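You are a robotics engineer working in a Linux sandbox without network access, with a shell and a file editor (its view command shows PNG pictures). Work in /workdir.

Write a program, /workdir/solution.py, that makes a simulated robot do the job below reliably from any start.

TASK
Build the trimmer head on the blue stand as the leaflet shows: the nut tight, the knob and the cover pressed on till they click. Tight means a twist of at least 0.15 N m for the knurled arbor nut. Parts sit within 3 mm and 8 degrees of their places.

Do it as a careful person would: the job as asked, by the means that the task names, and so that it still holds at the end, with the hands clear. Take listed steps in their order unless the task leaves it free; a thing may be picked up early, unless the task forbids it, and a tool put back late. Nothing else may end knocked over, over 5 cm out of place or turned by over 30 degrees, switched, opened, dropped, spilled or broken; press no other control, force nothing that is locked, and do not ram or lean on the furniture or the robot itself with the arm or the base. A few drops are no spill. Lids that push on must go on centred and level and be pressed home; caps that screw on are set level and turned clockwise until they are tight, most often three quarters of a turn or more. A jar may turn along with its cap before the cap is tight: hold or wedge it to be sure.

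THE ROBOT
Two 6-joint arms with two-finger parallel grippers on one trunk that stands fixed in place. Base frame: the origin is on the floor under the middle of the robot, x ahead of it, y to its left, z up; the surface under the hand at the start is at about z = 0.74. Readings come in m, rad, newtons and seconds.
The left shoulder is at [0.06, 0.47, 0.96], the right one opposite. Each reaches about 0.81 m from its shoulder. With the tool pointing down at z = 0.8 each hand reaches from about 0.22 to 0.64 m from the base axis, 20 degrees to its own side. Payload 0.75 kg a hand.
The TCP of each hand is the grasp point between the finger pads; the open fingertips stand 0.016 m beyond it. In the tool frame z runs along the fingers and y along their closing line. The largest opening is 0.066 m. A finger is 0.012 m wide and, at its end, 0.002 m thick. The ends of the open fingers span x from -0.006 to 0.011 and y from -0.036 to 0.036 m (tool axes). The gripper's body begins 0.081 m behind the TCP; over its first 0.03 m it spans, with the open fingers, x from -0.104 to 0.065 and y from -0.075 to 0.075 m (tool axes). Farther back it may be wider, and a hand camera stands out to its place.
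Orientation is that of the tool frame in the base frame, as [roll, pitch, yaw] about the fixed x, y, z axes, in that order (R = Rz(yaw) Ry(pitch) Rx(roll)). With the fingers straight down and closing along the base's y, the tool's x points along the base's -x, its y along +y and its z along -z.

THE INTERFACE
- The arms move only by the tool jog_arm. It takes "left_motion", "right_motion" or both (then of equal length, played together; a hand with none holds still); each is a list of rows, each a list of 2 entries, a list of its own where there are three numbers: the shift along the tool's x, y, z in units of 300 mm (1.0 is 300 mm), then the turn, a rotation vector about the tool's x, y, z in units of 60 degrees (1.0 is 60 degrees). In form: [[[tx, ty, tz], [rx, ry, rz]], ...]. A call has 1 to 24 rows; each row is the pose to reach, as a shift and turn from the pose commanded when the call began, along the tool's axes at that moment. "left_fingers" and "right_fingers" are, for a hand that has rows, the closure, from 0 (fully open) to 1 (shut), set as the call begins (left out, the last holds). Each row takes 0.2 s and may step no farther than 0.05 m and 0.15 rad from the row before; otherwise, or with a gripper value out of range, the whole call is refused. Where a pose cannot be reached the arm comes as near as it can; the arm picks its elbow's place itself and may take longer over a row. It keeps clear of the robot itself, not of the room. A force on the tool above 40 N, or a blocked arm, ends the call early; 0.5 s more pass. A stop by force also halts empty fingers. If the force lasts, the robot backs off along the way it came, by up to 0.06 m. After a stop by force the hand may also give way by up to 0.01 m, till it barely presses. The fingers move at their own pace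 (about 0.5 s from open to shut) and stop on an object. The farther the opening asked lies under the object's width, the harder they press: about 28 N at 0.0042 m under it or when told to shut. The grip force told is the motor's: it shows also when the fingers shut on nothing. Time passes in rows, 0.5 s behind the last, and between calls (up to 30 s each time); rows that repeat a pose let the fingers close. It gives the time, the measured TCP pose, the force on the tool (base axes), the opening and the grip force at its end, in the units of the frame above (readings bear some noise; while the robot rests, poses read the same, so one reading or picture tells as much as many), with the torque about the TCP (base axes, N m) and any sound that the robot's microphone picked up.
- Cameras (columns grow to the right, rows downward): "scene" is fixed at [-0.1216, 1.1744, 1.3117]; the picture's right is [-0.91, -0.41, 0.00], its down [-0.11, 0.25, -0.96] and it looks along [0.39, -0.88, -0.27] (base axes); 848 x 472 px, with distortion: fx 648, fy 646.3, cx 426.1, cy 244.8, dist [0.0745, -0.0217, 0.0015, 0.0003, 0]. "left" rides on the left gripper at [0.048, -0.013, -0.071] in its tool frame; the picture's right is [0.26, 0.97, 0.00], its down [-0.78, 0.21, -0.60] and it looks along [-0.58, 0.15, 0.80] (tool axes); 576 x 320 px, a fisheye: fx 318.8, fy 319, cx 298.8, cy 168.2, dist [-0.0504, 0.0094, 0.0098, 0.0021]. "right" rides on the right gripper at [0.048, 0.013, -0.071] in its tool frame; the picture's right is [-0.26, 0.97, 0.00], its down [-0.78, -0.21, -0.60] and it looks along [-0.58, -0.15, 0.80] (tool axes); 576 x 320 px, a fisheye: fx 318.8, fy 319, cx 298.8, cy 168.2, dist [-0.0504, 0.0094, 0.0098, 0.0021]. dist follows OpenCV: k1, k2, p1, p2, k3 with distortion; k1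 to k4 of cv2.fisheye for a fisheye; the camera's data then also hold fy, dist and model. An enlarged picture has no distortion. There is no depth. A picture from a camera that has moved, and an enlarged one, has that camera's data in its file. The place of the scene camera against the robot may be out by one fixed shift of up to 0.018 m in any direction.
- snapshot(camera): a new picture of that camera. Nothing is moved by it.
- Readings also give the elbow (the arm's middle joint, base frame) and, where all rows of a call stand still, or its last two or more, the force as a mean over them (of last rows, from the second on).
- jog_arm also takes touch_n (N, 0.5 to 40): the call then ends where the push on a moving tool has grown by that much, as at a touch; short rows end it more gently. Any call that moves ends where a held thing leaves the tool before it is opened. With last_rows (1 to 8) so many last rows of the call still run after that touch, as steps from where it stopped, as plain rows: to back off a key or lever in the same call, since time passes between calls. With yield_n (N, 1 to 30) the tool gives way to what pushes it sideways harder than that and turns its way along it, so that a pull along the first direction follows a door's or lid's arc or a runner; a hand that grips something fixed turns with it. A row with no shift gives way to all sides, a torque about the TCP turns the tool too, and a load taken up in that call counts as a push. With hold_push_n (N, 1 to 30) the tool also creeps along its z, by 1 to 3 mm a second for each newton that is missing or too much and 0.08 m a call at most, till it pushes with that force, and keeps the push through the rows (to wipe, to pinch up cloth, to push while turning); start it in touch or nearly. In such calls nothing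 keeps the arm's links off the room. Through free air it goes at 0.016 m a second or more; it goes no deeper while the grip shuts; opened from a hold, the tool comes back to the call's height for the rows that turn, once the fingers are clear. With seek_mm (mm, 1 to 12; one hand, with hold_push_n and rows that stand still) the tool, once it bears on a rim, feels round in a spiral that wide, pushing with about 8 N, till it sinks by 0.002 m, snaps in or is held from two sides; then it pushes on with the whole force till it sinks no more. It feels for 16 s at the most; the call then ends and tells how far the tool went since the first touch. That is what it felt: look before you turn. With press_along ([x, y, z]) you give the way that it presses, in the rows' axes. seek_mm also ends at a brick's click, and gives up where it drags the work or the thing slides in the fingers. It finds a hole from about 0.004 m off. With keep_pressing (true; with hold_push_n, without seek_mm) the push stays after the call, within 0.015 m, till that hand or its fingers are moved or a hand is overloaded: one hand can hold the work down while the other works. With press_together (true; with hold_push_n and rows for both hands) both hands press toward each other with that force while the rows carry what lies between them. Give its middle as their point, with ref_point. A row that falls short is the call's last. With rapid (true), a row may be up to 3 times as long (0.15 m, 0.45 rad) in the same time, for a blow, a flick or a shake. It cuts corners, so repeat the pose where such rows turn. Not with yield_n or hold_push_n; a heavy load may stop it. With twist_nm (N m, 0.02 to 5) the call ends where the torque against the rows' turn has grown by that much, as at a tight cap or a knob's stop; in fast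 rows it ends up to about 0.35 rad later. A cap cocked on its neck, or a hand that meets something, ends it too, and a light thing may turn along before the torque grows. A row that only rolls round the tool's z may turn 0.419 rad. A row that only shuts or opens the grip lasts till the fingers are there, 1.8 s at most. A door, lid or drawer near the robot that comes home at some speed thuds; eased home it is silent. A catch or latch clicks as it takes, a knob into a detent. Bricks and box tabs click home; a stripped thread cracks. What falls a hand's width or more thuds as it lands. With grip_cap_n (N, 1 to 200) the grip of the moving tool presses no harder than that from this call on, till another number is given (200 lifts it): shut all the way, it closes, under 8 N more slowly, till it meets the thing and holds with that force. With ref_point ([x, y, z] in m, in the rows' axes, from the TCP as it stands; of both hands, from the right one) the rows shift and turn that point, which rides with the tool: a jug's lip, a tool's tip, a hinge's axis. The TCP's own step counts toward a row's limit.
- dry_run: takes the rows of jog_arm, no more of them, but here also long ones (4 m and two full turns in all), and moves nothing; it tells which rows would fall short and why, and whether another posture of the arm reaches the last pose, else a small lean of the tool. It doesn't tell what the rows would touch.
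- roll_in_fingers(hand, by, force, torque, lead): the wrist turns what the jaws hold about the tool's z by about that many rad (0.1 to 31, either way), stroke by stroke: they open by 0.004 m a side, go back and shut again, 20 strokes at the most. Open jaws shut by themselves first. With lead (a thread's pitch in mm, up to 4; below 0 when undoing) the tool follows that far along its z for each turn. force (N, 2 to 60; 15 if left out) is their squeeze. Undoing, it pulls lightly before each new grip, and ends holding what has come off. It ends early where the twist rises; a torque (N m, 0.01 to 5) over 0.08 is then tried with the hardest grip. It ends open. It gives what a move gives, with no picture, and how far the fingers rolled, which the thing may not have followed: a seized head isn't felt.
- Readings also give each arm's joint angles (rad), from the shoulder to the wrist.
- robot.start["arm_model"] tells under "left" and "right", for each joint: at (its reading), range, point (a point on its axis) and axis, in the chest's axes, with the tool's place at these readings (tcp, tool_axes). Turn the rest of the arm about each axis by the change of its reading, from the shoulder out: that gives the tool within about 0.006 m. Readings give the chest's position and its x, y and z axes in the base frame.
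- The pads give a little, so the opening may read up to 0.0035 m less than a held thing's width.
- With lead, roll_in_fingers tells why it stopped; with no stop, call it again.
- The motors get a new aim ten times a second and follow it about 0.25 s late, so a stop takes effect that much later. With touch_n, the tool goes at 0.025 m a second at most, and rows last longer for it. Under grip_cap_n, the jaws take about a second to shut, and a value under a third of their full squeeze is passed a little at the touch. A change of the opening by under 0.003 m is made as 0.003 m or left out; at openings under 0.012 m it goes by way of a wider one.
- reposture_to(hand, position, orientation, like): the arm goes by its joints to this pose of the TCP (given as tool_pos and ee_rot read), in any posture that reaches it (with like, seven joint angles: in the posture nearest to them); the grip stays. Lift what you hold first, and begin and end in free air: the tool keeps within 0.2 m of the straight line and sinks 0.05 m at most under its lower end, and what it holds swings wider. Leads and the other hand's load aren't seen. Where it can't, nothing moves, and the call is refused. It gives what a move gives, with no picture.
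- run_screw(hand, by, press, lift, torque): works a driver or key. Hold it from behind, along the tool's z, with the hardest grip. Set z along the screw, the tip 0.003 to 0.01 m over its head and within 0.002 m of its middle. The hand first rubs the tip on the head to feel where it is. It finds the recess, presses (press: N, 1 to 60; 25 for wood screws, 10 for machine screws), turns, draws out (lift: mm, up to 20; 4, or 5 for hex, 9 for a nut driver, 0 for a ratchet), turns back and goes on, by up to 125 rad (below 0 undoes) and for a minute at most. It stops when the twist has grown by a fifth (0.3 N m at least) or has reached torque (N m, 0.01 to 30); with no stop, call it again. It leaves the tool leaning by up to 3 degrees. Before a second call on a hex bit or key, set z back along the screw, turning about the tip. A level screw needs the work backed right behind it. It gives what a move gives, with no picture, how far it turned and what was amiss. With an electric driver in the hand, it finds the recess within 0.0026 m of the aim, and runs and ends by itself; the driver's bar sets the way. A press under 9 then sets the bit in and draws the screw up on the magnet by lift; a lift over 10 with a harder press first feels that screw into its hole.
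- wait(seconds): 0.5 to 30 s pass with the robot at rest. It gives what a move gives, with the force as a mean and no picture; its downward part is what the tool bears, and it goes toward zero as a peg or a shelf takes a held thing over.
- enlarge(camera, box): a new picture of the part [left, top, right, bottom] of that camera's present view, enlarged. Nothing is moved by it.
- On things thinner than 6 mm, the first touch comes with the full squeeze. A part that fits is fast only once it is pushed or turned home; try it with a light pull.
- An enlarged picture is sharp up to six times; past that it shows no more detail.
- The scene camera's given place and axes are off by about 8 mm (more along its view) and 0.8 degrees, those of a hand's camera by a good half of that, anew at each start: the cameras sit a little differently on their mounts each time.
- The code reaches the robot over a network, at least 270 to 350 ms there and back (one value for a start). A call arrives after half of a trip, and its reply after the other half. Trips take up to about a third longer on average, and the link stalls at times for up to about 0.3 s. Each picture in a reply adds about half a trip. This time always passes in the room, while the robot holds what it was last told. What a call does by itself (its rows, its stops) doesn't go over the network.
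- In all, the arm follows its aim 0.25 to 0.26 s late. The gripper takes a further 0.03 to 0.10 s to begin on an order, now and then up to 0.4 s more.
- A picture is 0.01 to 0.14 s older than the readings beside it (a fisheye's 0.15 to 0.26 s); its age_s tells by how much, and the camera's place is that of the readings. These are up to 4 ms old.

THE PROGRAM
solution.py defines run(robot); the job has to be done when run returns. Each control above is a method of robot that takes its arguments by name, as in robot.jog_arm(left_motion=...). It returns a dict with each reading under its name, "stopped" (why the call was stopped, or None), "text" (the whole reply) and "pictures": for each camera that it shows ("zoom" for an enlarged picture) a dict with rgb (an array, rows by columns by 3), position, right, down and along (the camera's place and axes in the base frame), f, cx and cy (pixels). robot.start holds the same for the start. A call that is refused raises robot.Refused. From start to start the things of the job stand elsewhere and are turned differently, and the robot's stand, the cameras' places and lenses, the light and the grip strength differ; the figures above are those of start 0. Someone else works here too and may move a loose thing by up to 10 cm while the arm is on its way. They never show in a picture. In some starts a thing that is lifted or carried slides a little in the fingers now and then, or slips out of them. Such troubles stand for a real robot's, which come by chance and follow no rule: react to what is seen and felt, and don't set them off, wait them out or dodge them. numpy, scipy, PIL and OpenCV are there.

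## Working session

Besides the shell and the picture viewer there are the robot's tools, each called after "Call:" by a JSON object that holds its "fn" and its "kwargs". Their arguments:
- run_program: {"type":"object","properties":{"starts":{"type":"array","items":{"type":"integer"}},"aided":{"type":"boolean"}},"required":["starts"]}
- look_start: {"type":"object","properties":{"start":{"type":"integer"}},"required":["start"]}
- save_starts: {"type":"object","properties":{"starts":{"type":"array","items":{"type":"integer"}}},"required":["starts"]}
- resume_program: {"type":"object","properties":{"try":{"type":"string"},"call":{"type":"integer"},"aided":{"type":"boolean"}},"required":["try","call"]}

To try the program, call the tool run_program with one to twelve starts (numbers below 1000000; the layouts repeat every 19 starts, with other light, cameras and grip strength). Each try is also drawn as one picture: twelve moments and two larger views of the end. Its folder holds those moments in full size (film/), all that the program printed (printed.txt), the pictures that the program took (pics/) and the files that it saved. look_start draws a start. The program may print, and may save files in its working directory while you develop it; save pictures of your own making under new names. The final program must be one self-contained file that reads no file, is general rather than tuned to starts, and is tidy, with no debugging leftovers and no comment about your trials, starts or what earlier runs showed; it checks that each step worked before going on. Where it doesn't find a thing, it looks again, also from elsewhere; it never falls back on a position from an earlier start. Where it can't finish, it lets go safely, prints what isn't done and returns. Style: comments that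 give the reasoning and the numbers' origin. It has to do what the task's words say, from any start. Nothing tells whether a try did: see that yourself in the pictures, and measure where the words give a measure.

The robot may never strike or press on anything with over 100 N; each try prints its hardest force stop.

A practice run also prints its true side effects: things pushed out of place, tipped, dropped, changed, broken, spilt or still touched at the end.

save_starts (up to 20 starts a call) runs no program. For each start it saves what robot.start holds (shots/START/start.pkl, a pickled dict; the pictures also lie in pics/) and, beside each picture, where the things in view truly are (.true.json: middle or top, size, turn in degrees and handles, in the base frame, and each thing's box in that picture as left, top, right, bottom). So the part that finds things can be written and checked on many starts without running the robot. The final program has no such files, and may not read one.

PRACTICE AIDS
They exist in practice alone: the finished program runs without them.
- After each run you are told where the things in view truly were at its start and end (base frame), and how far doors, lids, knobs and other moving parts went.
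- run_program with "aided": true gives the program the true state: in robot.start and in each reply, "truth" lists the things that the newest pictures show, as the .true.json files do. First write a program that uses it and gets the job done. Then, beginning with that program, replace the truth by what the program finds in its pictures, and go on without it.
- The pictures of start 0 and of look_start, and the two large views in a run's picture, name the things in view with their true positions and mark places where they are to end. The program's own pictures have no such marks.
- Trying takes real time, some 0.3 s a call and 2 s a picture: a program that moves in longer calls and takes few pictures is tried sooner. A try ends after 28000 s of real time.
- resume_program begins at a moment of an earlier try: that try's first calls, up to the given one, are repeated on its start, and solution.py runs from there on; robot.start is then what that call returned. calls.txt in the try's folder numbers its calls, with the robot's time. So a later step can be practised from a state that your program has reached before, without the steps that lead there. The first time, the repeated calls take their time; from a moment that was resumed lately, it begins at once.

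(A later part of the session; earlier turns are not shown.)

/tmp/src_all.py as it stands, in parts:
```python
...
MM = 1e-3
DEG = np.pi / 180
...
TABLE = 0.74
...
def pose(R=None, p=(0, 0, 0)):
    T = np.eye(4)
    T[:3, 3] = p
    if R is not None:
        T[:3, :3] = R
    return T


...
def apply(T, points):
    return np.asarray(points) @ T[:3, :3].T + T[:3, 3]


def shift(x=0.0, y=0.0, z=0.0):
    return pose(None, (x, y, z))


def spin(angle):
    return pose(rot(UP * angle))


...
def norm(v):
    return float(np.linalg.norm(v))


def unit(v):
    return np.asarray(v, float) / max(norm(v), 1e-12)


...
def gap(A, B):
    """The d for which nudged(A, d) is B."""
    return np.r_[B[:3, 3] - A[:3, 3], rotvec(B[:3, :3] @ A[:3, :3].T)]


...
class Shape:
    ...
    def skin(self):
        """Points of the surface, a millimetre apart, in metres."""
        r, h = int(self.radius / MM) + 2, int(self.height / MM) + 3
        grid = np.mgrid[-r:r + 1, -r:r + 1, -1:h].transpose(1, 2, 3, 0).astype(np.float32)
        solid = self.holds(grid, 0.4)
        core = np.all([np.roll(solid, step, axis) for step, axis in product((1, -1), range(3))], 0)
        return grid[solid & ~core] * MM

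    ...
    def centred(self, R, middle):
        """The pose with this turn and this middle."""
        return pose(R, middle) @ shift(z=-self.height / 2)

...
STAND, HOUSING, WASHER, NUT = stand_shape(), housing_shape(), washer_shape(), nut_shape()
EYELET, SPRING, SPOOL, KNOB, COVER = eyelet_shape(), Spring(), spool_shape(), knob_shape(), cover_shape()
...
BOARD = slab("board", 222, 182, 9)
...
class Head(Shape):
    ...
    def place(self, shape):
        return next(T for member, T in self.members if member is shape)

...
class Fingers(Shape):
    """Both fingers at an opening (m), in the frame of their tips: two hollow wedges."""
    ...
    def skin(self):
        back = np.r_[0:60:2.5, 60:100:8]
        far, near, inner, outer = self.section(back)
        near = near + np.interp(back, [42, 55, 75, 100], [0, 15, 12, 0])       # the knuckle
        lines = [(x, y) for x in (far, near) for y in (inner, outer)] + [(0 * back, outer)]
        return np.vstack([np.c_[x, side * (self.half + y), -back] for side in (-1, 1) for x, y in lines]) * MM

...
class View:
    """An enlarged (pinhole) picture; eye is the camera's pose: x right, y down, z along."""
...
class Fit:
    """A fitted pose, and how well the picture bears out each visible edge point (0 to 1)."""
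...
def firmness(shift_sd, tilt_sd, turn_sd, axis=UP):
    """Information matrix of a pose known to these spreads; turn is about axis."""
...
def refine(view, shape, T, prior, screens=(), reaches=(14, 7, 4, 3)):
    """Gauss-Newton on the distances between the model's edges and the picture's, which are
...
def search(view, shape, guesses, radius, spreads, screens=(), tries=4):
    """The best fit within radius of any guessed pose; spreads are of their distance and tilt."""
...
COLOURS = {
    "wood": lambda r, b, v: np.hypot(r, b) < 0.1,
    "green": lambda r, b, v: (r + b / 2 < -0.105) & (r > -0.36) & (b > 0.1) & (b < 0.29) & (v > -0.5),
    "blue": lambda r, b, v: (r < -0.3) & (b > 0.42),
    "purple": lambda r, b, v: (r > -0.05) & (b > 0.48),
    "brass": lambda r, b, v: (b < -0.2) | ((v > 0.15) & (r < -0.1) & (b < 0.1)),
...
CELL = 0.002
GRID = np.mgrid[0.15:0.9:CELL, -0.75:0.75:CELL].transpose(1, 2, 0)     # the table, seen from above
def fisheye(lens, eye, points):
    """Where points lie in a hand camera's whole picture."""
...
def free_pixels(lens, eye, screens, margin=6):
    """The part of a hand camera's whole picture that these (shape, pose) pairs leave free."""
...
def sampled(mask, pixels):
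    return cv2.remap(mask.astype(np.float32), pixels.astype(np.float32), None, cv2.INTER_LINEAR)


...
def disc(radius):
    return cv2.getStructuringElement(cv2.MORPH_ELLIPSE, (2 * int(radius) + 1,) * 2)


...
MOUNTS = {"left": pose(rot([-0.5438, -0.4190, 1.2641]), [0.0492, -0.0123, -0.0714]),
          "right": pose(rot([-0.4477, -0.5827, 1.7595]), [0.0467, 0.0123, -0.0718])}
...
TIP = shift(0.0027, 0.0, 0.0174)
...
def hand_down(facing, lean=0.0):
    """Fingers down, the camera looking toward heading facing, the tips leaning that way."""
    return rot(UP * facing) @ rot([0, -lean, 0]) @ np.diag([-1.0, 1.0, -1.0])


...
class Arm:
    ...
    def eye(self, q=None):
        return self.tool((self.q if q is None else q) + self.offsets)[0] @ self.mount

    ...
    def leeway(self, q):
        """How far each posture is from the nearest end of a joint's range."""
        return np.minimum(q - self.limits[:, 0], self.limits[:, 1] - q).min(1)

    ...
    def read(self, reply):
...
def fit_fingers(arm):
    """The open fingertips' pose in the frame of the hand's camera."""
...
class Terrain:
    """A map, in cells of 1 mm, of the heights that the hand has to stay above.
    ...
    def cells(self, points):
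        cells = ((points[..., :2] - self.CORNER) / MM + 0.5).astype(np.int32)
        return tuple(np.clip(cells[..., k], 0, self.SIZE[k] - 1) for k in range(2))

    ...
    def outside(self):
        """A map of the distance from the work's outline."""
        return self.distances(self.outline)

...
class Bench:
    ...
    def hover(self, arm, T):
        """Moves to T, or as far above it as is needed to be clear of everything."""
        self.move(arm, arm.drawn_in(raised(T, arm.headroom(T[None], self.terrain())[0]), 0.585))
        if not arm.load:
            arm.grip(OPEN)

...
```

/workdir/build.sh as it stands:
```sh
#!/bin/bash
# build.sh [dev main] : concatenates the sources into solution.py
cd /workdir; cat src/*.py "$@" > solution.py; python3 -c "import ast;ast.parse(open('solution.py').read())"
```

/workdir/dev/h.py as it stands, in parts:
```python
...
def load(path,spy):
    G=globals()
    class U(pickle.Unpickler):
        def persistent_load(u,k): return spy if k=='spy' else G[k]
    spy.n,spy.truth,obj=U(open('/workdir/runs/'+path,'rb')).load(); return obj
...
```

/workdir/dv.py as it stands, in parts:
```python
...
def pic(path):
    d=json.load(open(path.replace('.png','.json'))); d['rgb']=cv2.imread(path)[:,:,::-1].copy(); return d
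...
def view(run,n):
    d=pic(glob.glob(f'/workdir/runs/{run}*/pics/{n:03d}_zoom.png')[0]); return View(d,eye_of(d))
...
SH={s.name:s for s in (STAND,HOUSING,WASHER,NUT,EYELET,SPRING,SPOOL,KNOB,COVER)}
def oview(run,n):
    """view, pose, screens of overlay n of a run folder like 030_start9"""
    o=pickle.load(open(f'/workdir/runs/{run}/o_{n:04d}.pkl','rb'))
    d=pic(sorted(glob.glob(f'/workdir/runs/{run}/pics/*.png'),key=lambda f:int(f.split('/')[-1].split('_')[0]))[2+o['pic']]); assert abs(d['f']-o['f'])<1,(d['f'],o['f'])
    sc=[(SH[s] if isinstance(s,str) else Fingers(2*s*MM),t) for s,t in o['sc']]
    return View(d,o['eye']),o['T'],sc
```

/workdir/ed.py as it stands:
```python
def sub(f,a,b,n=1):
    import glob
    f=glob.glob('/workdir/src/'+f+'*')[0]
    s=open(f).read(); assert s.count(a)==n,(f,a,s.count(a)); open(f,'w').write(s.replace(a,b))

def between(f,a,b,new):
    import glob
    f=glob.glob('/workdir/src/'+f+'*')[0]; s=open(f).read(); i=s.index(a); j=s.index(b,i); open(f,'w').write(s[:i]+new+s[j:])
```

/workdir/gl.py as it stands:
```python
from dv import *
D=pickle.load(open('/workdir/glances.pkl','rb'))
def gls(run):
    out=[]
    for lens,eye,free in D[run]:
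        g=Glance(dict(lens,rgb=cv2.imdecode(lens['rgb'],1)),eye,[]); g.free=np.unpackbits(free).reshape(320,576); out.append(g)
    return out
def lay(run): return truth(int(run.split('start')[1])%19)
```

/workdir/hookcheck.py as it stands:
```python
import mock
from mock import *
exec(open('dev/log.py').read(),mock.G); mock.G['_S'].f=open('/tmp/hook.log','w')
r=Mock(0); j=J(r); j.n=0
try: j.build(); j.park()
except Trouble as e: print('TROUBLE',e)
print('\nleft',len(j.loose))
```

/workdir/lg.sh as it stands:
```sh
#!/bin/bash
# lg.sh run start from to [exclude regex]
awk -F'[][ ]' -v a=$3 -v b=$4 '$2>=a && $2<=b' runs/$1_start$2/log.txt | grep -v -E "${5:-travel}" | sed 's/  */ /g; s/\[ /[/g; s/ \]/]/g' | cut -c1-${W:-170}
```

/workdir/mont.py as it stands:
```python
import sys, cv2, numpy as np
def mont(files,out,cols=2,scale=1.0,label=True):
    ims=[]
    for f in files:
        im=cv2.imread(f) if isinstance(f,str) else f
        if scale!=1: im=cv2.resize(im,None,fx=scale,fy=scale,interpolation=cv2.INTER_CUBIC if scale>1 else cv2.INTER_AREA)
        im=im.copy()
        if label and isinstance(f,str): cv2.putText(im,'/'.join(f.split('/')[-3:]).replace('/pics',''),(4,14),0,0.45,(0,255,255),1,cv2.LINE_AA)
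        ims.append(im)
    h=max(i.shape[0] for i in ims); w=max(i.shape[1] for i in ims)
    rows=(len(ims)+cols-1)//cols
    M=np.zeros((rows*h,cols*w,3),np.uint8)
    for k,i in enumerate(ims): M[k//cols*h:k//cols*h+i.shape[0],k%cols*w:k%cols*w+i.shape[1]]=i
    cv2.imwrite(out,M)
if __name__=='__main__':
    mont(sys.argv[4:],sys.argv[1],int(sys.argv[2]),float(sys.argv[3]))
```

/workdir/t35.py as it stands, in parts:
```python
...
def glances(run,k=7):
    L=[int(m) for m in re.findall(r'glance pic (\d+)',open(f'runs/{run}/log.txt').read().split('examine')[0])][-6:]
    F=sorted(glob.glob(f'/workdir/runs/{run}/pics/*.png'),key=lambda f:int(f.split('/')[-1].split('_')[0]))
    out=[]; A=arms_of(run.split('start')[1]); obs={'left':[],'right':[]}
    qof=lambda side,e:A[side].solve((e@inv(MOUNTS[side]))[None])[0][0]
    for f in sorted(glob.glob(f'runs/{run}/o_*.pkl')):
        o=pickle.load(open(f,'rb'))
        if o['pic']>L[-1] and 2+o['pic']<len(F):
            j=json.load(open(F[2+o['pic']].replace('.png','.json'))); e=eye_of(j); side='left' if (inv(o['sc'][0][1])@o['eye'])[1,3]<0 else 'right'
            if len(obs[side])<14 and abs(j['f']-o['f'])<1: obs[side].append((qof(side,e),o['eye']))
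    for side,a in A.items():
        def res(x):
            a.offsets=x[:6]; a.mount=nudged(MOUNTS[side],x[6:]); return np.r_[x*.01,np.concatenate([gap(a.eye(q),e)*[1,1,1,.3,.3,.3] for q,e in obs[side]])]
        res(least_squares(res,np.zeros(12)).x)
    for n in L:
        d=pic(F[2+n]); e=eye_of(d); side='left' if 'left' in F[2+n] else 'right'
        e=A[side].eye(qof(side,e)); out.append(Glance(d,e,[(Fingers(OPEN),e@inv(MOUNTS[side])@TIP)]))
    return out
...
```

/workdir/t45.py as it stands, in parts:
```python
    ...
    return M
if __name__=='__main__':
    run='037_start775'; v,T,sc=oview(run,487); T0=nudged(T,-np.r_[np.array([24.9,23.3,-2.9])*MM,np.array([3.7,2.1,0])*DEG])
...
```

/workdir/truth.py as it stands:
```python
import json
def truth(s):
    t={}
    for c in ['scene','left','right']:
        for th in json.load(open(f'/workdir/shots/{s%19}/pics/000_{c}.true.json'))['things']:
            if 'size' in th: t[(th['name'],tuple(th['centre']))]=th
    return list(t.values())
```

```bash
cd /workdir; cat runs/038_start959/log.txt | cut -c1-150; grep -ho "fin0\.[0-9]*" runs/03*/log.txt | sort | uniq -c | tr '\n' ' '; python3 - <<'EOF'
import cv2,glob,numpy as np
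F=sorted(glob.glob('/workdir/runs/038_start959/o_0*.jpg'))[:3]+sorted(glob.glob('/workdir/runs/038_start962/o_0*.jpg'))[:1]
ims=[cv2.resize(cv2.imread(f),(480,480),interpolation=cv2.INTER_AREA) for f in F]
cv2.imwrite('/workdir/m.png',np.hstack(ims))
EOF
grep -c glance runs/038*/log.txt | tr '\n' ' '; grep -E "examine|MOUNTED|boards" runs/038_start957/log.txt | sed 's/  */ /g' | cut -c1-110 | head -70
```

```text
[1 3]   anchor [-36.3 484.3  96.2  -1.1  -0.6   0.4] 2.7 s
[2 4]   anchor [ -67.2 -111.8   21.5    0.2   -1.    -0.1] 1.5 s
[3 10]   travel l [ 330.  130. 1030.] miss [-1.9 -1.4 -0.9] drift [-4. -1.  0.  1.  0. -2.]
[5 13]   travel l [ 330.  200. 1030.] miss [ 1.2  0.5 -3.7] drift [-2. -1.  1.  1. -1. -2.]
[5 13]   fits fin0.38/212
[7 16]   travel l [ 330.   50. 1030.] miss [-0.9 -0.5  2.8] drift [-3. -1.  4.  1. -2. -2.]
[7 16]   fits fin0.39/213
[9 21]   travel l [ 330.  270. 1030.] miss [ 0.9  2.  -4.7] drift [ 1. -1.  1. -0. -1. -1.]
[9 21]   fits fin0.40/213
[10 21] ## !10 left camera does not make !
[11 25]   travel l [ 310.  470. 1030.] miss [-0.2 -0.1 -0.6] drift [ 2. -1.  1. -1. -1.  1.]
[11 25] LINE  !10 left camera does not make !
      1 fin0.37       1 fin0.38       1 fin0.39       1 fin0.40       1 fin0.43       1 fin0.44       1 fin0.50       1 fin0.64       1 fin0.68       1 fin0.75       1 fin0.77       2 fin0.78       7 fin0.79       9 fin0.80      11 fin0.81      10 fin0.82      17 fin0.83      19 fin0.84      18 fin0.85      22 fin0.86      30 fin0.87      30 fin0.88      10 fin0.89       3 fin0.90       3 fin0.91 runs/038_start951/log.txt:8 runs/038_start953/log.txt:8 runs/038_start954/log.txt:8 runs/038_start955/log.txt:7 runs/038_start957/log.txt:16 runs/038_start958/log.txt:7 runs/038_start959/log.txt:0 runs/038_start961/log.txt:7 runs/038_start962/log.txt:7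 runs/038_start964/log.txt:7 runs/038_start965/log.txt:7 runs/038_start967/log.txt:8 [52 136] examine [ 524. -342. 757.] cov0.86/441 yes
[55 146] examine [506. 310. 765.] hou0.62/531 hou0.82/533 yes
[58 157] examine [ 538. -166. 765.] spo0.76/457 yes
[60 161] examine [ 454. -244. 755.3] kno0.85/158 yes
[63 170] examine [354. 278. 746.5] was0.84/174 spr0.14/200 spr0.14/208 spr0.17/174 spr0.17/174 yes
[66 183] examine [ 400. -128. 759.] spr0.69/198 spr0.70/194 yes
[68 189] examine [ 602. -110. 755.] eye0.25/185 eye0.32/167 NO
[70 198] examine [ 414. -248. 755.] eye0.45/142 eye0.33/165 NO
[73 214] examine [554. 184. 755.] eye0.30/167 eye0.34/161 NO
[77 232] examine [378. -70. 755.] eye0.16/187 eye0.22/166 NO
[79 242] examine [ 648. -142. 755.] eye0.29/208 eye0.27/102 NO
[83 260] examine [560. 104. 755.] eye0.18/194 eye0.26/169 NO
[88 280] examine [ 602. -110. 755.] eye0.35/187 eye0.32/168 NO
[90 289] examine [ 414. -248. 755.] eye0.47/144 eye0.29/171 NO
[93 304] examine [554. 184. 755.] eye0.29/178 eye0.30/173 NO
[97 322] examine [378. -70. 755.] eye0.18/197 eye0.23/162 NO
[99 331] examine [ 648. -142. 755.] eye0.29/216 eye0.30/168 NO
[103 349] examine [560. 104. 755.] eye0.26/172 eye0.30/154 NO
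[107 366] examine [ 604. -114. 753.] nut0.26/77 nut0.29/112 NO
[112 382] examine [560. 102. 753.] nut0.10/112 nut0.35/103 NO
[116 395] examine [ 416. -252. 753.] nut0.30/62 nut0.31/77 NO
[119 406] examine [554. 186. 753.] nut0.22/84 nut0.46/101 NO
[123 420] examine [380. -72. 753.] nut0.16/76 nut0.41/84 NO
[127 434] examine [450. 138. 753.] nut0.28/80 nut0.33/126 NO
[127 434] boards [(array([222., 182.]), array([422., 226.]), 102), (array([222., 182.]), array([ 522., -234.])
[131 443] examine [554. 180. 755.] eye0.30/177 eye0.30/152 NO
[133 453] examine [344. 344. 755.] eye0.25/200 eye0.25/199 NO
[137 468] examine [592. -86. 755.] eye0.24/146 eye0.32/172 NO
[141 486] examine [554. 180. 755.] eye0.28/181 eye0.32/164 NO
[143 496] examine [344. 344. 755.] eye0.23/197 eye0.29/197 NO
[147 511] examine [592. -86. 755.] eye0.27/147 eye0.32/135 NO
[151 528] examine [556. 180. 753.] nut0.21/94 nut0.45/98 NO
[153 535] examine [344. 344. 753.] nut0.19/126 nut0.27/83 NO
[157 547] examine [594. -88. 753.] nut0.18/78 nut0.36/91 NO
[161 557] examine [394. -14. 755.] eye0.23/179 eye0.32/145 NO
[163 564] examine [394. -14. 755.] eye0.25/178 eye0.31/141 NO
[165 572] examine [394. -12. 753.] nut0.82/161 eye0.22/195 eye0.24/156 yes
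[172 599] examine [ 676. -246. 755.] eye0.04/210 eye0.08/124 NO
[174 607] examine [ 618. -152. 755.] eye0.30/220 eye0.24/155 NO
[178 624] examine [448. 138. 755.] eye0.85/172 nut0.31/120 nut0.35/130 yes
[181 637] examine [ 676. -246. 755.] eye0.04/205 eye0.06/150 NO
[183 645] examine [ 618. -152. 755.] eye0.31/208 eye0.24/157 NO
[185 652] examine [ 650. -148. 755.] eye0.20/223 eye0.29/130 NO
[193 680] examine [ 596. -106. 755.] eye0.24/172 eye0.31/166 NO
[197 696] examine [344. 346. 755.] eye0.23/200 eye0.30/201 NO
[199 703] examine [330. 340. 755.] eye0.21/200 eye0.28/155 NO
[206 726] examine [ 670. -242. 755.] eye0.05/205 eye0.09/134 NO
[208 734] examine [ 656. -172. 755.] eye0.10/225 eye0.25/158 NO
[210 741] examine [ 616. -178. 755.] eye0.17/196 eye0.25/154 NO
[214 756] examine [ 674. -202. 755.] eye0.04/199 eye0.09/158 NO
[216 766] examine [ 428. -494. 755.] eye0.14/171 eye0.36/100 NO
[218 774] examine [ 416. -456. 755.] eye0.11/196 eye0.32/130 NO
[223 790] examine [320. 342. 755.] eye0.20/176 eye0.33/98 NO
[225 797] examine [348. 348. 755.] eye0.20/193 eye0.30/199 NO
[233 825] examine [366. 220. 755.] eye0.84/182 nut0.38/104 nut0.37/105 yes
[335 1051] MOUNTED housing [-0.1 -0.1 29.9] tilt 0.1 yaw -179.9
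[367 1120] MOUNTED washer [ 0. 0. 35.] tilt 0.0 yaw -110.0
[453 1325] MOUNTED nut [-0. 0. 38.] tilt 0.0 yaw -2.5
[497 1424] MOUNTED eyelet [-45.8 -0.2 43.5] tilt 0.0 yaw 0.4
[537 1513] MOUNTED eyelet [45.2 -0.3 42.9] tilt 0.0 yaw 0.3
[611 1687] MOUNTED spring [ 0.6 1. 66.2] tilt 179.9 yaw -48.4
[646 1760] MOUNTED spool [-0.7 0.7 42.1] tilt 0.1 yaw 14.4
[683 1833] MOUNTED knob [-1.5 2. 84.5] tilt 0.1 yaw 7.8
[726 1927] MOUNTED cover [-0.3 0.2 64.8] tilt 0.1 yaw 31.1
```

View /workdir/m.png

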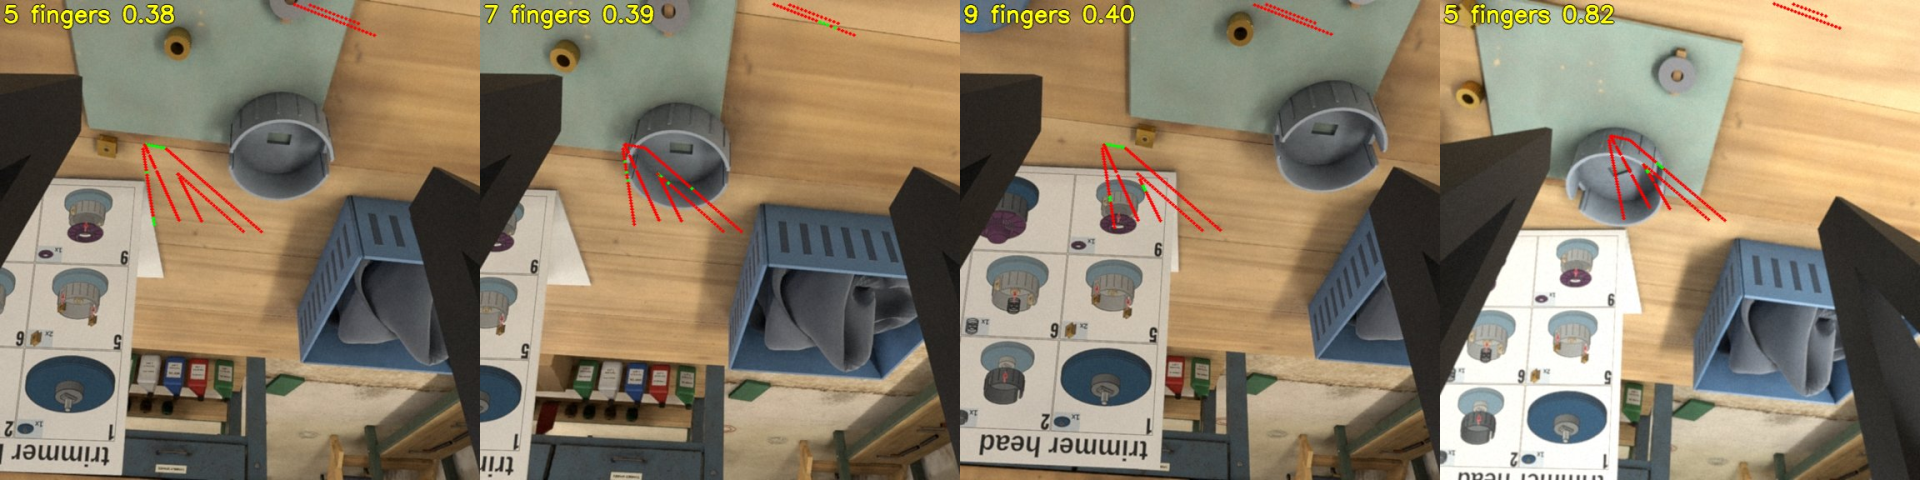

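```bash
cd /workdir && grep -E "fin0\.[3-6]" runs/03*/log.txt | cut -c1-80; cat > t46.py <<'EOF'
from dv import *
import re,os
def finger_views(run):
    F=sorted(glob.glob(f'runs/{run}/pics/*.png'),key=lambda f:int(f.split('/')[-1].split('_')[0])); out=[]
    for f in sorted(glob.glob(f'runs/{run}/o_*.pkl'))[:25]:
        o=pickle.load(open(f,'rb'))
        if o['name']=='fingers':
            d=pic(F[2+o['pic']]); side='left' if o['eye'][1,3]<0 else 'right'; out.append((side,View(d,MOUNTS[side]),MOUNTS[side]@o['T']))
    return out
if __name__=='__main__':
    E=[]
    for d in sorted(glob.glob('runs/03[1-8]_*')):
        run=d[5:]
        for side,v,T in finger_views(run):
            f=refine(v,Fingers(.0659),T,firmness(.005,.01,.02),(),(3,)); e=gap(TIP,T)/np.repeat([MM,DEG],3); E.append(e)
            if f.score<.76:
                g=search(v,Fingers(.0659),[shift(z=z*MM)@TIP for z in range(-24,25,2)],.02,(.01,.03),tries=8)
                g2=refine(v,Fingers(.0659),g.T,firmness(.01,.03,.03))
                print(run,side,'%.2f'%f.score,e.round(1),'-> %.2f %.2f'%(g.score,g2.score),(gap(TIP,g2.T)/np.repeat([MM,DEG],3)).round(1))
    print(np.mean(E,0),np.std(E,0),np.abs(E).max(0))
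EOF
python3 t46.py
```

```text
runs/031_start1/log.txt:[5 12]   fits fin0.68/186
runs/032_start1/log.txt:[5 12]   fits fin0.64/189
runs/033_start204/log.txt:[5 12]   fits fin0.44/198
runs/033_start204/log.txt:[28 60]   fits fin0.37/211
runs/033_start204/log.txt:[30 65]   fits fin0.43/210
runs/038_start953/log.txt:[5 13]   fits fin0.50/209
runs/038_start959/log.txt:[5 13]   fits fin0.38/212
runs/038_start959/log.txt:[7 16]   fits fin0.39/213
runs/038_start959/log.txt:[9 21]   fits fin0.40/213
032_start1 left 0.65 [10.  -3.7 -7.   0.1  0.1 -0.1] -> 0.84 0.84 [10.5 -4.5 -8.6  0.2  0.3 -0.4]
033_start204 left 0.45 [ 3.  -3.8 -7.5  0.2  0.1  0.7] -> 0.87 0.87 [  6.   -6.9 -14.1  -0.    0.3   0.4]
033_start204 right 0.36 [ 7.4 -0.1 -5.9  0.1  0.3 -0.6] -> 0.82 0.82 [  9.9   3.2 -13.    0.6   0.9  -0.1]
033_start204 right 0.44 [ 7.7 -0.5 -5.7  0.   0.4 -1.4] -> 0.84 0.84 [ 10.    3.2 -13.1   0.6   0.9  -0.1]
033_start205 left 0.75 [ 4.   2.7  1.3 -0.2  0.1 -0.3] -> 0.75 0.75 [ 4.   2.7  1.3 -0.2  0.2 -0.3]
038_start953 left 0.52 [ 7.  -1.  -6.2  0.  -0.1  1.1] -> 0.81 0.81 [  8.4  -3.3 -10.6  -0.3  -0.1   0.1]
038_start959 left 0.38 [ 9.2 -2.4 -2.7 -0.1  0.1 -0.4] -> 0.85 0.85 [ 13.5   0.3 -15.4  -0.    0.4   0. ]
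038_start959 left 0.39 [ 9.2 -2.4 -2.6 -0.1  0.2 -0.5] -> 0.84 0.84 [ 13.5   0.3 -15.4  -0.1   0.4  -0. ]
038_start959 left 0.41 [ 9.4 -2.7 -1.8 -0.3  0.3 -1.3] -> 0.85 0.85 [ 13.5   0.3 -15.4  -0.    0.4  -0. ]
[ 0.7036 -0.1297 -1.8154  0.0355  0.2079 -0.0126] [3.7886 2.8478 4.479  0.2886 0.244  0.3306] [10.2754  8.9131 12.3873  0.7146  0.9123  1.4269]
```

```bash
cd /workdir && cat > e4.py <<'EOF'
from ed import sub
sub('40','''    """The open fingertips' pose in the frame of the hand's camera."""''','''    """The open fingertips' pose in the frame of the hand's camera, which may sit 2 to 3 cm
    from its usual place. So near, that changes the perspective, hence a second search."""''')
sub('40','''    guesses = [shift(z=z * MM) @ TIP for z in range(-12, 13, 3)]
    fit = search(view, Fingers(arm.width), guesses, 0.016, (0.005, 0.01))
''','''    fit = Fit(TIP)
    for spread in 0.03, 0.012:
        tip = fit.T[:3, 3]
        guesses = [shift(*tip + error * unit(tip - view.eye[:3, 3])) for error in np.linspace(-spread, spread, 21)]
        fit = search(view, Fingers(arm.width), guesses, spread, (0.005, 0.01), tries=8)
''')
sub('70','''            if fit.score > 0.4:
''','''            if fit.score > 0.6:
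''')
sub('70','''        for y in 0.13, 0.2, 0.05, 0.27:
            self.hover(arm, pose(hand_down(0.35 * arm.mirror, 0.2), (0.33, -y * arm.mirror, TABLE + 0.29)))
''','''        for lean, y in product((0.2, -0.2), (0.13, 0.2, 0.05, 0.27)):
            self.hover(arm, pose(hand_down(0.35 * arm.mirror, lean), (0.33, -y * arm.mirror, TABLE + 0.29)))
''')
EOF
PYTHONPATH=. python3 e4.py; cat > t47.py <<'EOF'
from t46 import *
class A:
    width=.0659
    def tips(s): return np.eye(4)
    def look(s,*a): return s.v
S=[];t0=time.time()
for d in sorted(glob.glob('runs/03[2-8]_*')):
    run=d[5:]
    for side,v,T in finger_views(run):
        a=A(); a.side=side; a.v=v; f=fit_fingers(a); N=MOUNTS[side]@f.T; e=gap(T,N)/np.repeat([MM,DEG],3); S.append(f.score)
        if f.score<.76 or np.abs(e).max()>.6: print(run,side,'%.2f'%f.score,e.round(1),(gap(TIP,N)/np.repeat([MM,DEG],3)).round(1))
print(len(S),np.percentile(S,[0,5,50]),(time.time()-t0)/len(S))
EOF
python3 t47.py
```

```text
032_start1 left 0.83 [ 0.5 -0.8 -1.6  0.   0.1 -0.3] [10.5 -4.5 -8.6  0.1  0.2 -0.4]
033_start204 left 0.87 [ 3.  -3.1 -6.6 -0.3  0.1 -0.4] [  5.9  -6.9 -14.1  -0.1   0.2   0.3]
033_start204 right 0.82 [ 2.5  3.3 -7.1  0.5  0.5  0.5] [  9.9   3.2 -13.    0.6   0.7  -0.1]
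033_start204 right 0.83 [ 2.2  3.7 -7.3  0.6  0.3  1.3] [  9.9   3.2 -13.    0.6   0.8  -0.1]
033_start205 left 0.75 [-0.  0.  0. -0. -0. -0.] [ 4.   2.7  1.3 -0.2  0.1 -0.3]
038_start953 left 0.81 [ 1.4 -2.4 -4.5 -0.3  0.  -1. ] [  8.4  -3.3 -10.7  -0.2  -0.    0.1]
038_start959 left 0.85 [  4.3   2.7 -12.6   0.    0.1   0.4] [ 13.5   0.3 -15.4  -0.    0.3   0. ]
038_start959 left 0.84 [  4.3   2.7 -12.8   0.    0.1   0.5] [ 13.5   0.3 -15.4  -0.1   0.3  -0. ]
038_start959 left 0.84 [  4.1   3.  -13.6   0.3   0.    1.3] [ 13.5   0.3 -15.4  -0.1   0.3  -0. ]
170 [0.7509 0.7954 0.8495] 0.3916714836569393
```

```bash
cd /workdir && cat > t48.py <<'EOF'
from t35 import *
run='038_start957'; G=glances(run); rows=[]
for g in G[0],G[2],G[3]:
    im=g.lens['rgb'][:,:,::-1].copy(); m=COLOURS['brass'](*g.tints); im2=im.copy(); im2[m]=(255,0,255); rows.append(np.vstack([im,im2]))
cv2.imwrite('m.png',np.hstack(rows))
EOF
python3 t48.py
```

```text
(no output)
```

View /workdir/m.png

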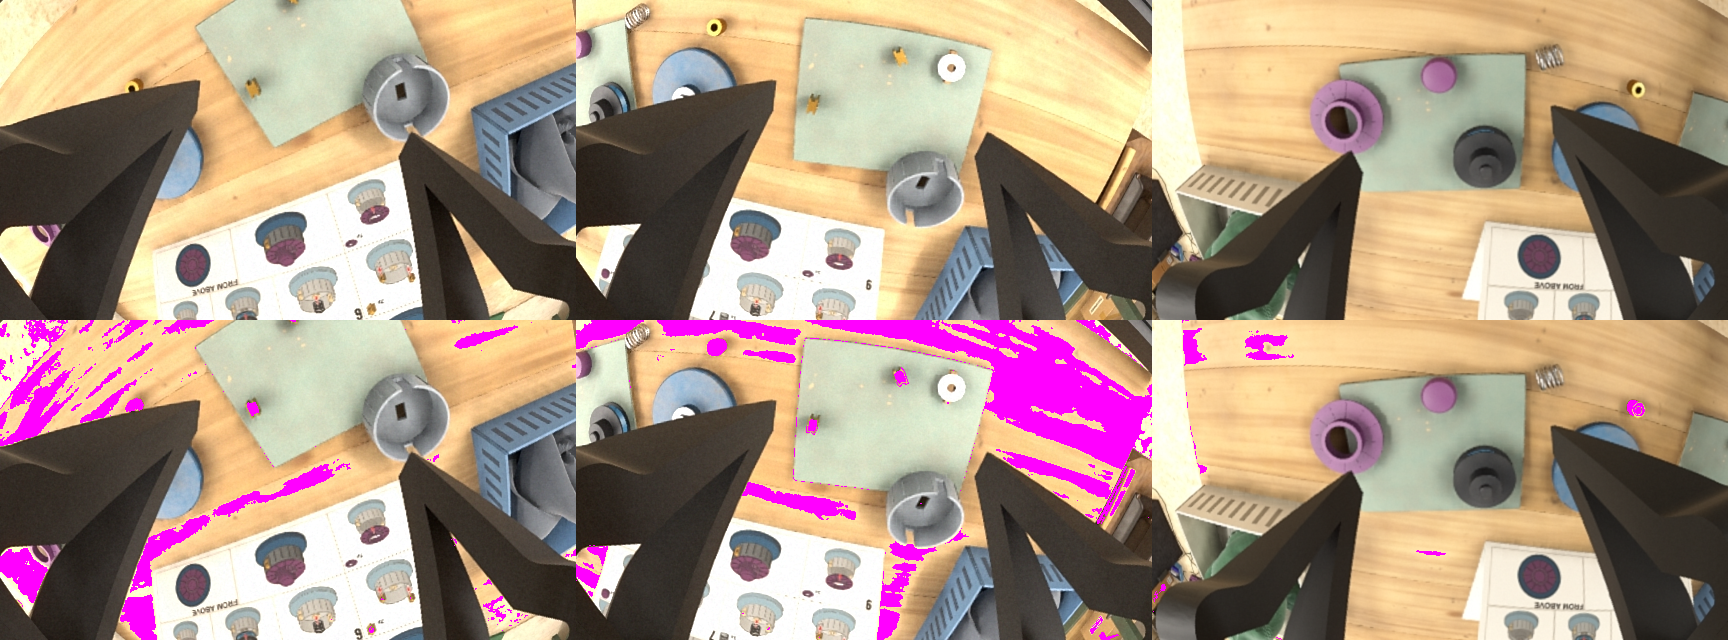

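```bash
cd /workdir && grep -l "glances.pkl" t*.py; cat > t49.py <<'EOF'
from t35 import *
D=pickle.load(open('glances.pkl','rb'))
for d in sorted(glob.glob('runs/03[789]_*')+glob.glob('runs/04*')):
    run=d[5:]
    if run in D or run=='038_start959': continue
    try: D[run]=[(dict({k:g.lens[k] for k in('f','cx','cy','dist')},rgb=cv2.imencode('.png',g.lens['rgb'])[1]),g.eye,np.packbits(g.free)) for g in glances(run)]
    except Exception as e: print(run,e)
pickle.dump(D,open('glances.pkl','wb')); print(len(D))
EOF
python3 t49.py; cat > t50.py <<'EOF'
from gl import *
def dog(p,size): return cv2.GaussianBlur(p,(0,0),size)-cv2.GaussianBlur(p,(0,0),2*size)
def hes(p,size):
    s=1.15*size; g=cv2.GaussianBlur(p,(0,0),s); xx,xy,yy=(cv2.Sobel(g,-1,2-k,k,scale=-s*s/4) for k in range(3))
    return 1.2*((xx+yy)/2-np.hypot((xx-yy)/2,xy))
R={}
for run in sorted(D):
    G=gls(run); L=lay(run); tr=[np.array(t['centre'][:2]) for t in L if t['name'].split()[-1] in('eyelet','nut')]
    out=[apply(shift(*t['centre'])@spin(t['yaw']*DEG),BOARD.skin[::41]) for t in L if 'board' in t['name']]+[apply(shift(*t['centre']),SH[t['name'].split()[-1]].skin[::41]) for t in L if t['name'].split()[-1] in('stand','housing','cover','spool','knob')]
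    ter=Terrain([],np.vstack(out)); P=np.dstack([GRID,np.full(GRID.shape[:2],.755)]); astray=np.maximum(ter.outside[ter.cells(P)]-.04,0); size=.6*EYELET.extent/CELL; C={}
    for g in G:
        r,b,v=g.tints; uv=fisheye(g.lens,g.eye,P); deep=b<-.2; sh=(v>.15)&(r<-.1)&(b<.1); sh2=(v>.15)&(r<-.1)&(b<.1)&(v-cv2.medianBlur(np.clip(v*80+128,0,255).astype(np.uint8),31)/80+1.6>.1)
        for mn,m in ('old',deep|sh),('half',np.maximum(deep,.5*sh)),('deep',deep),('local',deep|sh2):
            p=sampled(m*g.free,uv)
            for fn in dog,hes:
                M=fn(p,size); pk=(M==cv2.dilate(M,disc(4)))&(M>.04); C.setdefault((mn,fn.__name__),[]).extend(zip((M-3*astray)[pk],GRID[pk]))
    for k,cl in C.items():
        tried=[]; false=0; left=list(range(len(tr)))
        for s,p in sorted(cl,key=lambda c:-c[0]):
            if not left or s<.02: break
            hit=[i for i,t in enumerate(tr) if norm(p-t)<.025]
            if hit: left=[i for i in left if i not in hit]
            elif all(norm(p-o)>.015 for o in tried): tried.append(p)
        R.setdefault(k,{})[run]=99 if left else len(tried)
for k,r in R.items(): print(k,{n:v for n,v in r.items() if v})
EOF
time python3 t50.py
```

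```text
t39.py
95
('old', 'dog') {'031_start0': 3, '031_start13': 2, '031_start17': 10, '032_start0': 3, '032_start14': 6, '032_start17': 12, '032_start2': 1, '033_start203': 1, '033_start219': 1, '034_start212': 4, '034_start215': 6, '034_start226': 1, '035_start380': 1, '035_start383': 1, '035_start384': 2, '035_start387': 23, '036_start570': 1, '036_start575': 13, '037_start765': 1, '037_start771': 2, '037_start775': 1, '037_start778': 4, '038_start957': 22, '038_start962': 4, '038_start967': 13}
('old', 'hes') {'031_start0': 1, '031_start13': 2, '031_start17': 2, '032_start0': 1, '032_start17': 2, '034_start226': 1, '035_start380': 1, '035_start383': 1, '035_start387': 5, '036_start570': 1, '036_start575': 8, '038_start967': 2}
('half', 'dog') {'031_start0': 1, '035_start380': 1, '035_start387': 3, '036_start570': 1, '036_start575': 6}
('half', 'hes') {'031_start0': 1, '032_start0': 1, '035_start380': 1, '036_start570': 1, '036_start575': 3}
('deep', 'dog') {'031_start0': 1, '035_start380': 1, '036_start570': 1}
('deep', 'hes') {'031_start0': 1, '032_start0': 1, '035_start380': 1, '036_start570': 1}
('local', 'dog') {'031_start0': 1, '035_start380': 1, '036_start570': 1}
('local', 'hes') {'031_start0': 1, '032_start0': 1, '035_start380': 1, '036_start570': 1}
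real	1m5.179s
user	1m0.298s
sys	0m2.630s
```

```bash
cd /workdir && cat > t51.py <<'EOF'
from gl import *
exec(open('t50.py').read().split('R={}')[0])
R={};H={}
COL=dict(COLOURS,deep=lambda r,b,v:b<-.2,local=lambda r,b,v:(b<-.2)|((v-cv2.blur(v,(31,31))>.15)&(r<-.1)&(b<.1)),local2=lambda r,b,v:(b<-.2)|((r<-.15)&(b<.05)))
for run in sorted(D):
    G=gls(run); L=lay(run); nm=lambda t:t['name'].split()[-1]
    big=[(SH[nm(t)],SH[nm(t)].centred(np.eye(3),t['centre'])) for t in L if nm(t) in('stand','housing','cover','spool','knob')]
    out=[apply(shift(*t['centre'])@spin(t['yaw']*DEG),BOARD.skin[::41]) for t in L if 'board' in t['name']]+[apply(T,s.skin[::41]) for s,T in big]
    ter=Terrain([],np.vstack(out))
    for sh,cols,names in (EYELET,('brass','deep','local','local2'),('eyelet','nut')),(WASHER,('grey',),('washer',)),(SPRING,('wire',),('spring',)),(HOUSING,('grey',),('housing',)),(SPOOL,('black',),('spool',)):
        tr=[np.array(t['centre'][:2]) for t in L if nm(t) in names]; z=TABLE+.005+min(sh.height/2,.02)
        P=np.dstack([GRID,np.full(GRID.shape[:2],z)]); astray=np.maximum(ter.outside[ter.cells(P)]-.04,0); size=.6*sh.extent/CELL; C={}
        for g in G:
            uv=fisheye(g.lens,g.eye,P); fr=g.free*free_pixels(g.lens,g.eye,[k for k in big if k[0].radius>sh.radius],2)
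            vis=[t for t in tr if sampled(cv2.erode(np.pad(g.free[1:-1,1:-1],1),disc(10)),fisheye(g.lens,g.eye,np.r_[t,z])[None,None])[0,0]>.9]
            for c in cols:
                p=sampled(COL[c](*g.tints)*fr,uv)
                for fn in (dog,hes)[:1+(sh is not EYELET)]:
                    M=fn(p,size); pk=(M==cv2.dilate(M,disc(4)))&(M>.04); k=sh.name,c,fn.__name__; C.setdefault(k,[]).extend(zip((M-3*astray)[pk],GRID[pk]))
                    H.setdefault(k,[]).extend(any(norm(q-t)<max(.025,.85*sh.radius) for q in GRID[pk]) for t in vis)
        for k,cl in C.items():
            tried=[]; left=list(range(len(tr)))
            for s,p in sorted(cl,key=lambda c:-c[0]):
                if not left or s<.02: break
                hit=[i for i,t in enumerate(tr) if norm(p-t)<max(.025,.85*sh.radius)]
                if hit: left=[i for i in left if i not in hit]
                elif all(norm(p-o)>.015 for o in tried): tried.append(p)
            R.setdefault(k,{})[run]=99 if left else len(tried)
for k,r in R.items(): print(k,'hit %.3f'%np.mean(H[k]),sorted([v for v in r.values() if v])[::-1][:14],max(r,key=r.get))
EOF
time python3 t51.py
```

```text
('eyelet', 'brass', 'dog') hit 0.998 [23, 22, 13, 13, 12, 10, 6, 6, 4, 4, 4, 3, 3, 2] 035_start387
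('eyelet', 'deep', 'dog') hit 0.996 [1, 1, 1] 031_start0
('eyelet', 'local', 'dog') hit 0.998 [4, 2, 2, 1, 1, 1, 1, 1, 1, 1] 038_start967
('eyelet', 'local2', 'dog') hit 0.998 [13, 12, 7, 2, 2, 2, 1, 1, 1, 1, 1, 1] 032_start17
('washer', 'grey', 'dog') hit 0.953 [99, 1, 1, 1, 1, 1, 1, 1, 1, 1, 1, 1, 1, 1] 036_start575
('washer', 'grey', 'hes') hit 0.953 [99, 1, 1, 1, 1, 1, 1, 1, 1, 1, 1, 1] 036_start575
('spring', 'wire', 'dog') hit 0.988 [2, 1, 1, 1, 1, 1, 1, 1, 1, 1, 1, 1, 1, 1] 033_start202
('spring', 'wire', 'hes') hit 0.984 [2, 2, 1, 1, 1, 1, 1, 1, 1, 1, 1, 1, 1, 1] 031_start9
('housing', 'grey', 'dog') hit 0.996 [] 031_start0
('housing', 'grey', 'hes') hit 0.996 [1, 1] 036_start575
('spool', 'black', 'dog') hit 0.979 [1, 1] 031_start17
('spool', 'black', 'hes') hit 0.964 [1, 1] 031_start17
real	3m0.351s
user	2m51.409s
sys	0m4.199s
```

```bash
cd /workdir && cat > e4.py <<'EOF'
from ed import sub
sub('25','(b < -0.2) | ((v > 0.15) & (r < -0.1) & (b < 0.1)),','b < -0.2,')
EOF
PYTHONPATH=. python3 e4.py; W=520 ./lg.sh 038 964 112 185 | grep -v tips; grep -ho "hou:[lr][0-9]* >[0-9]*" runs/03*_start{14,204,223,242,261,394,584,774}/log.txt 2>/dev/null | tr '\n' ' '
```

```text
[112 318] see l sta0.79/593 sta0.80/603 d [1.5 1.2 -0.4 -0.1 -0. 2.7] 
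[112 318] dragged [-101. 65.6 -0.4]
[114 322] see l sta0.78/604 sta0.78/615 d [-0.1 0. -0.3 -0. 0. 0.2] 
[116 327] see l hou0.85/464 hou0.85/464 d [-0.5 0.1 -0.4 -0.1 0. -0.] 
[116 327] ## hou:l49
[119 336] see l hou0.83/436 hou0.83/436 d [-0.2 -2.2 0.5 -0.2 -0.3 -0.1] 
[135 375] lower |[0.7 0.1 25.2] F-1 |[-0.1 -0.2 23.6] F2 |[0.9 -1.1 25.1] F2 |[0.2 -0.3 21.7] F2 |[1.1 0.3 22.4] F2 |[0.6 -0.4 19.6] F1 |[0.2 -0. 18.2] F3 |[0.5 0.3 16.7] F3 |[0.8 -0.3 15.3] F2 |[0.4 -0.5 12.] F3 |[1.5 -1.2 8.3] F2 |[0.5 -0.4 2.7] F2 |[0.7 -1.3 0.9] F2 |[0.9 -0.6 -0.] F2
[136 377] grip 5.1 30.2 [-4.4 1. -0.7]
[138 379] held hou0.55/253 hou0.67/233 d [-2.5 -1.7 0.7 4.5 7.2 -0.5] w 5.1 
[138 379] ## >51
[142 393] see l sta0.63/349 sta0.49/322 sta0.64/343 d [-0.3 -2.4 1.3 0. -0.1 0.4] 
[144 398] held hou0.65/239 hou0.65/243 d [0.5 -0. 0.6 -0.4 0.6 0.1] w 5.1 
[155 440] lower |[-0.4 -1. 24.] F-0 |[-1.6 -1.4 19.1] F1 |[-0. -2.3 18.5] F1 |[0.2 -2.2 16.7] F1* |[0.2 -1.8 16.1] F2 |[0.6 -4.2 14.9] F5* |[0.1 -3.2 14.8] F5 |[-0.2 -4.6 14.] F3* |[-0.4 -4.7 13.5] F5* |[-0.3 -5.6 13.4] F4* |[0.3 -6.3 13.4] F4*
[156 442] ## !156 housing stops 13 mm above !
[157 442] held hou0.31/257 hou0.56/264 d [8.5 0.7 8.5 -0.1 8.9 3.6] w 3.9 
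[157 442] ## >41
[159 446] see l sta0.70/369 d [-0.1 0.1 -0.2 -0.1 0.1 -0.1] 
[161 449] held hou0.64/270 hou0.84/285 d [0.2 0.3 -3.1 -1.9 -1.1 0.5] w 3.9 
[163 452] held hou0.83/286 d [-0. 0.1 0. -0.1 0.1 -0.] w 3.9 
[175 485] lower |[-0.3 -1.3 26.3] F-1 |[-0.8 -0. 24.3] F1 |[0.7 -1.1 22.5] F1 |[-0.3 -1.3 19.] F1 |[-0.8 -1.3 16.4] F0 |[-0. -1.2 14.] F0 |[-0.3 -1. 7.9] F-1 |[-0.4 -1. 4.1] F0 |[-0.1 -1.2 2.8] F2 |[-0.1 -1.3 2.5] F4 |[0.1 0.2 -0.4] F1* |[0.3 0.7 -1.5] F1
[180 496] see l sta0.68/335 sta0.68/334 d [0.5 2.3 -1.1 0.1 0.1 -0.5] 
[181 496] see l hou0.81/481 hou0.81/481 d [0.5 0.2 -0.3 -0. 0.1 -0.2] 
[181 496] MOUNTED housing [0.5 -0.3 29.7] tilt 0.1 yaw -0.2
[183 502] see l was0.87/176 d [0.3 -0.1 -0.1 -0. -0. 0.] 
[183 502] ## was:l10
[185 506] see l was0.89/178 d [0.7 -0.3 -0.1 -0. -0. 0.] 
hou:l47 >55 hou:l6 >0 hou:l46 >47 hou:l46 >52 hou:l45 >51 hou:l44 >49 hou:l44 >46 hou:l44 >44 
```

```bash
cd /workdir && cat > e4.py <<'EOF'
from ed import sub
sub('30','(0.1 - self.leeway(q)) / 0.025]','(0.07 - self.leeway(q)) / 0.015]')
sub('30','may take 0.06 rad','may take 0.07 rad')
EOF
PYTHONPATH=. python3 e4.py; python3 mock.py 9 14 | cut -c1-200; python3 hookcheck.py | tail -1 && ./build.sh dev/log.py && cp -r src keep/src039
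```

```text
9: hou:l40°58>40°55 was:l0°48_0°52 was:r0°52>0°43 nut:r20°57>20°50 eye:l45°57F_45°48 eye:r45°54F_45°52 eye:r0°53>0°43 eye:r0°53>0°44 spr:r10°26>11°47 spo:r0°37>1°44 kno:r10°23>11°48 cov:r0°32>1°44  T=
14: [shove r40°56 [-0.09  0.06]] hou:l45°58>45°52 was:l10°57>10°51 nut:l10°53>10°51 eye:l10°55>10°51 eye:l20°57>20°48 spr:r35°49>35°55 spo:r40°51>40°55 kno:r40°41>40°54 cov:r40°46>40°54 [shove l11°43 
left 0
```

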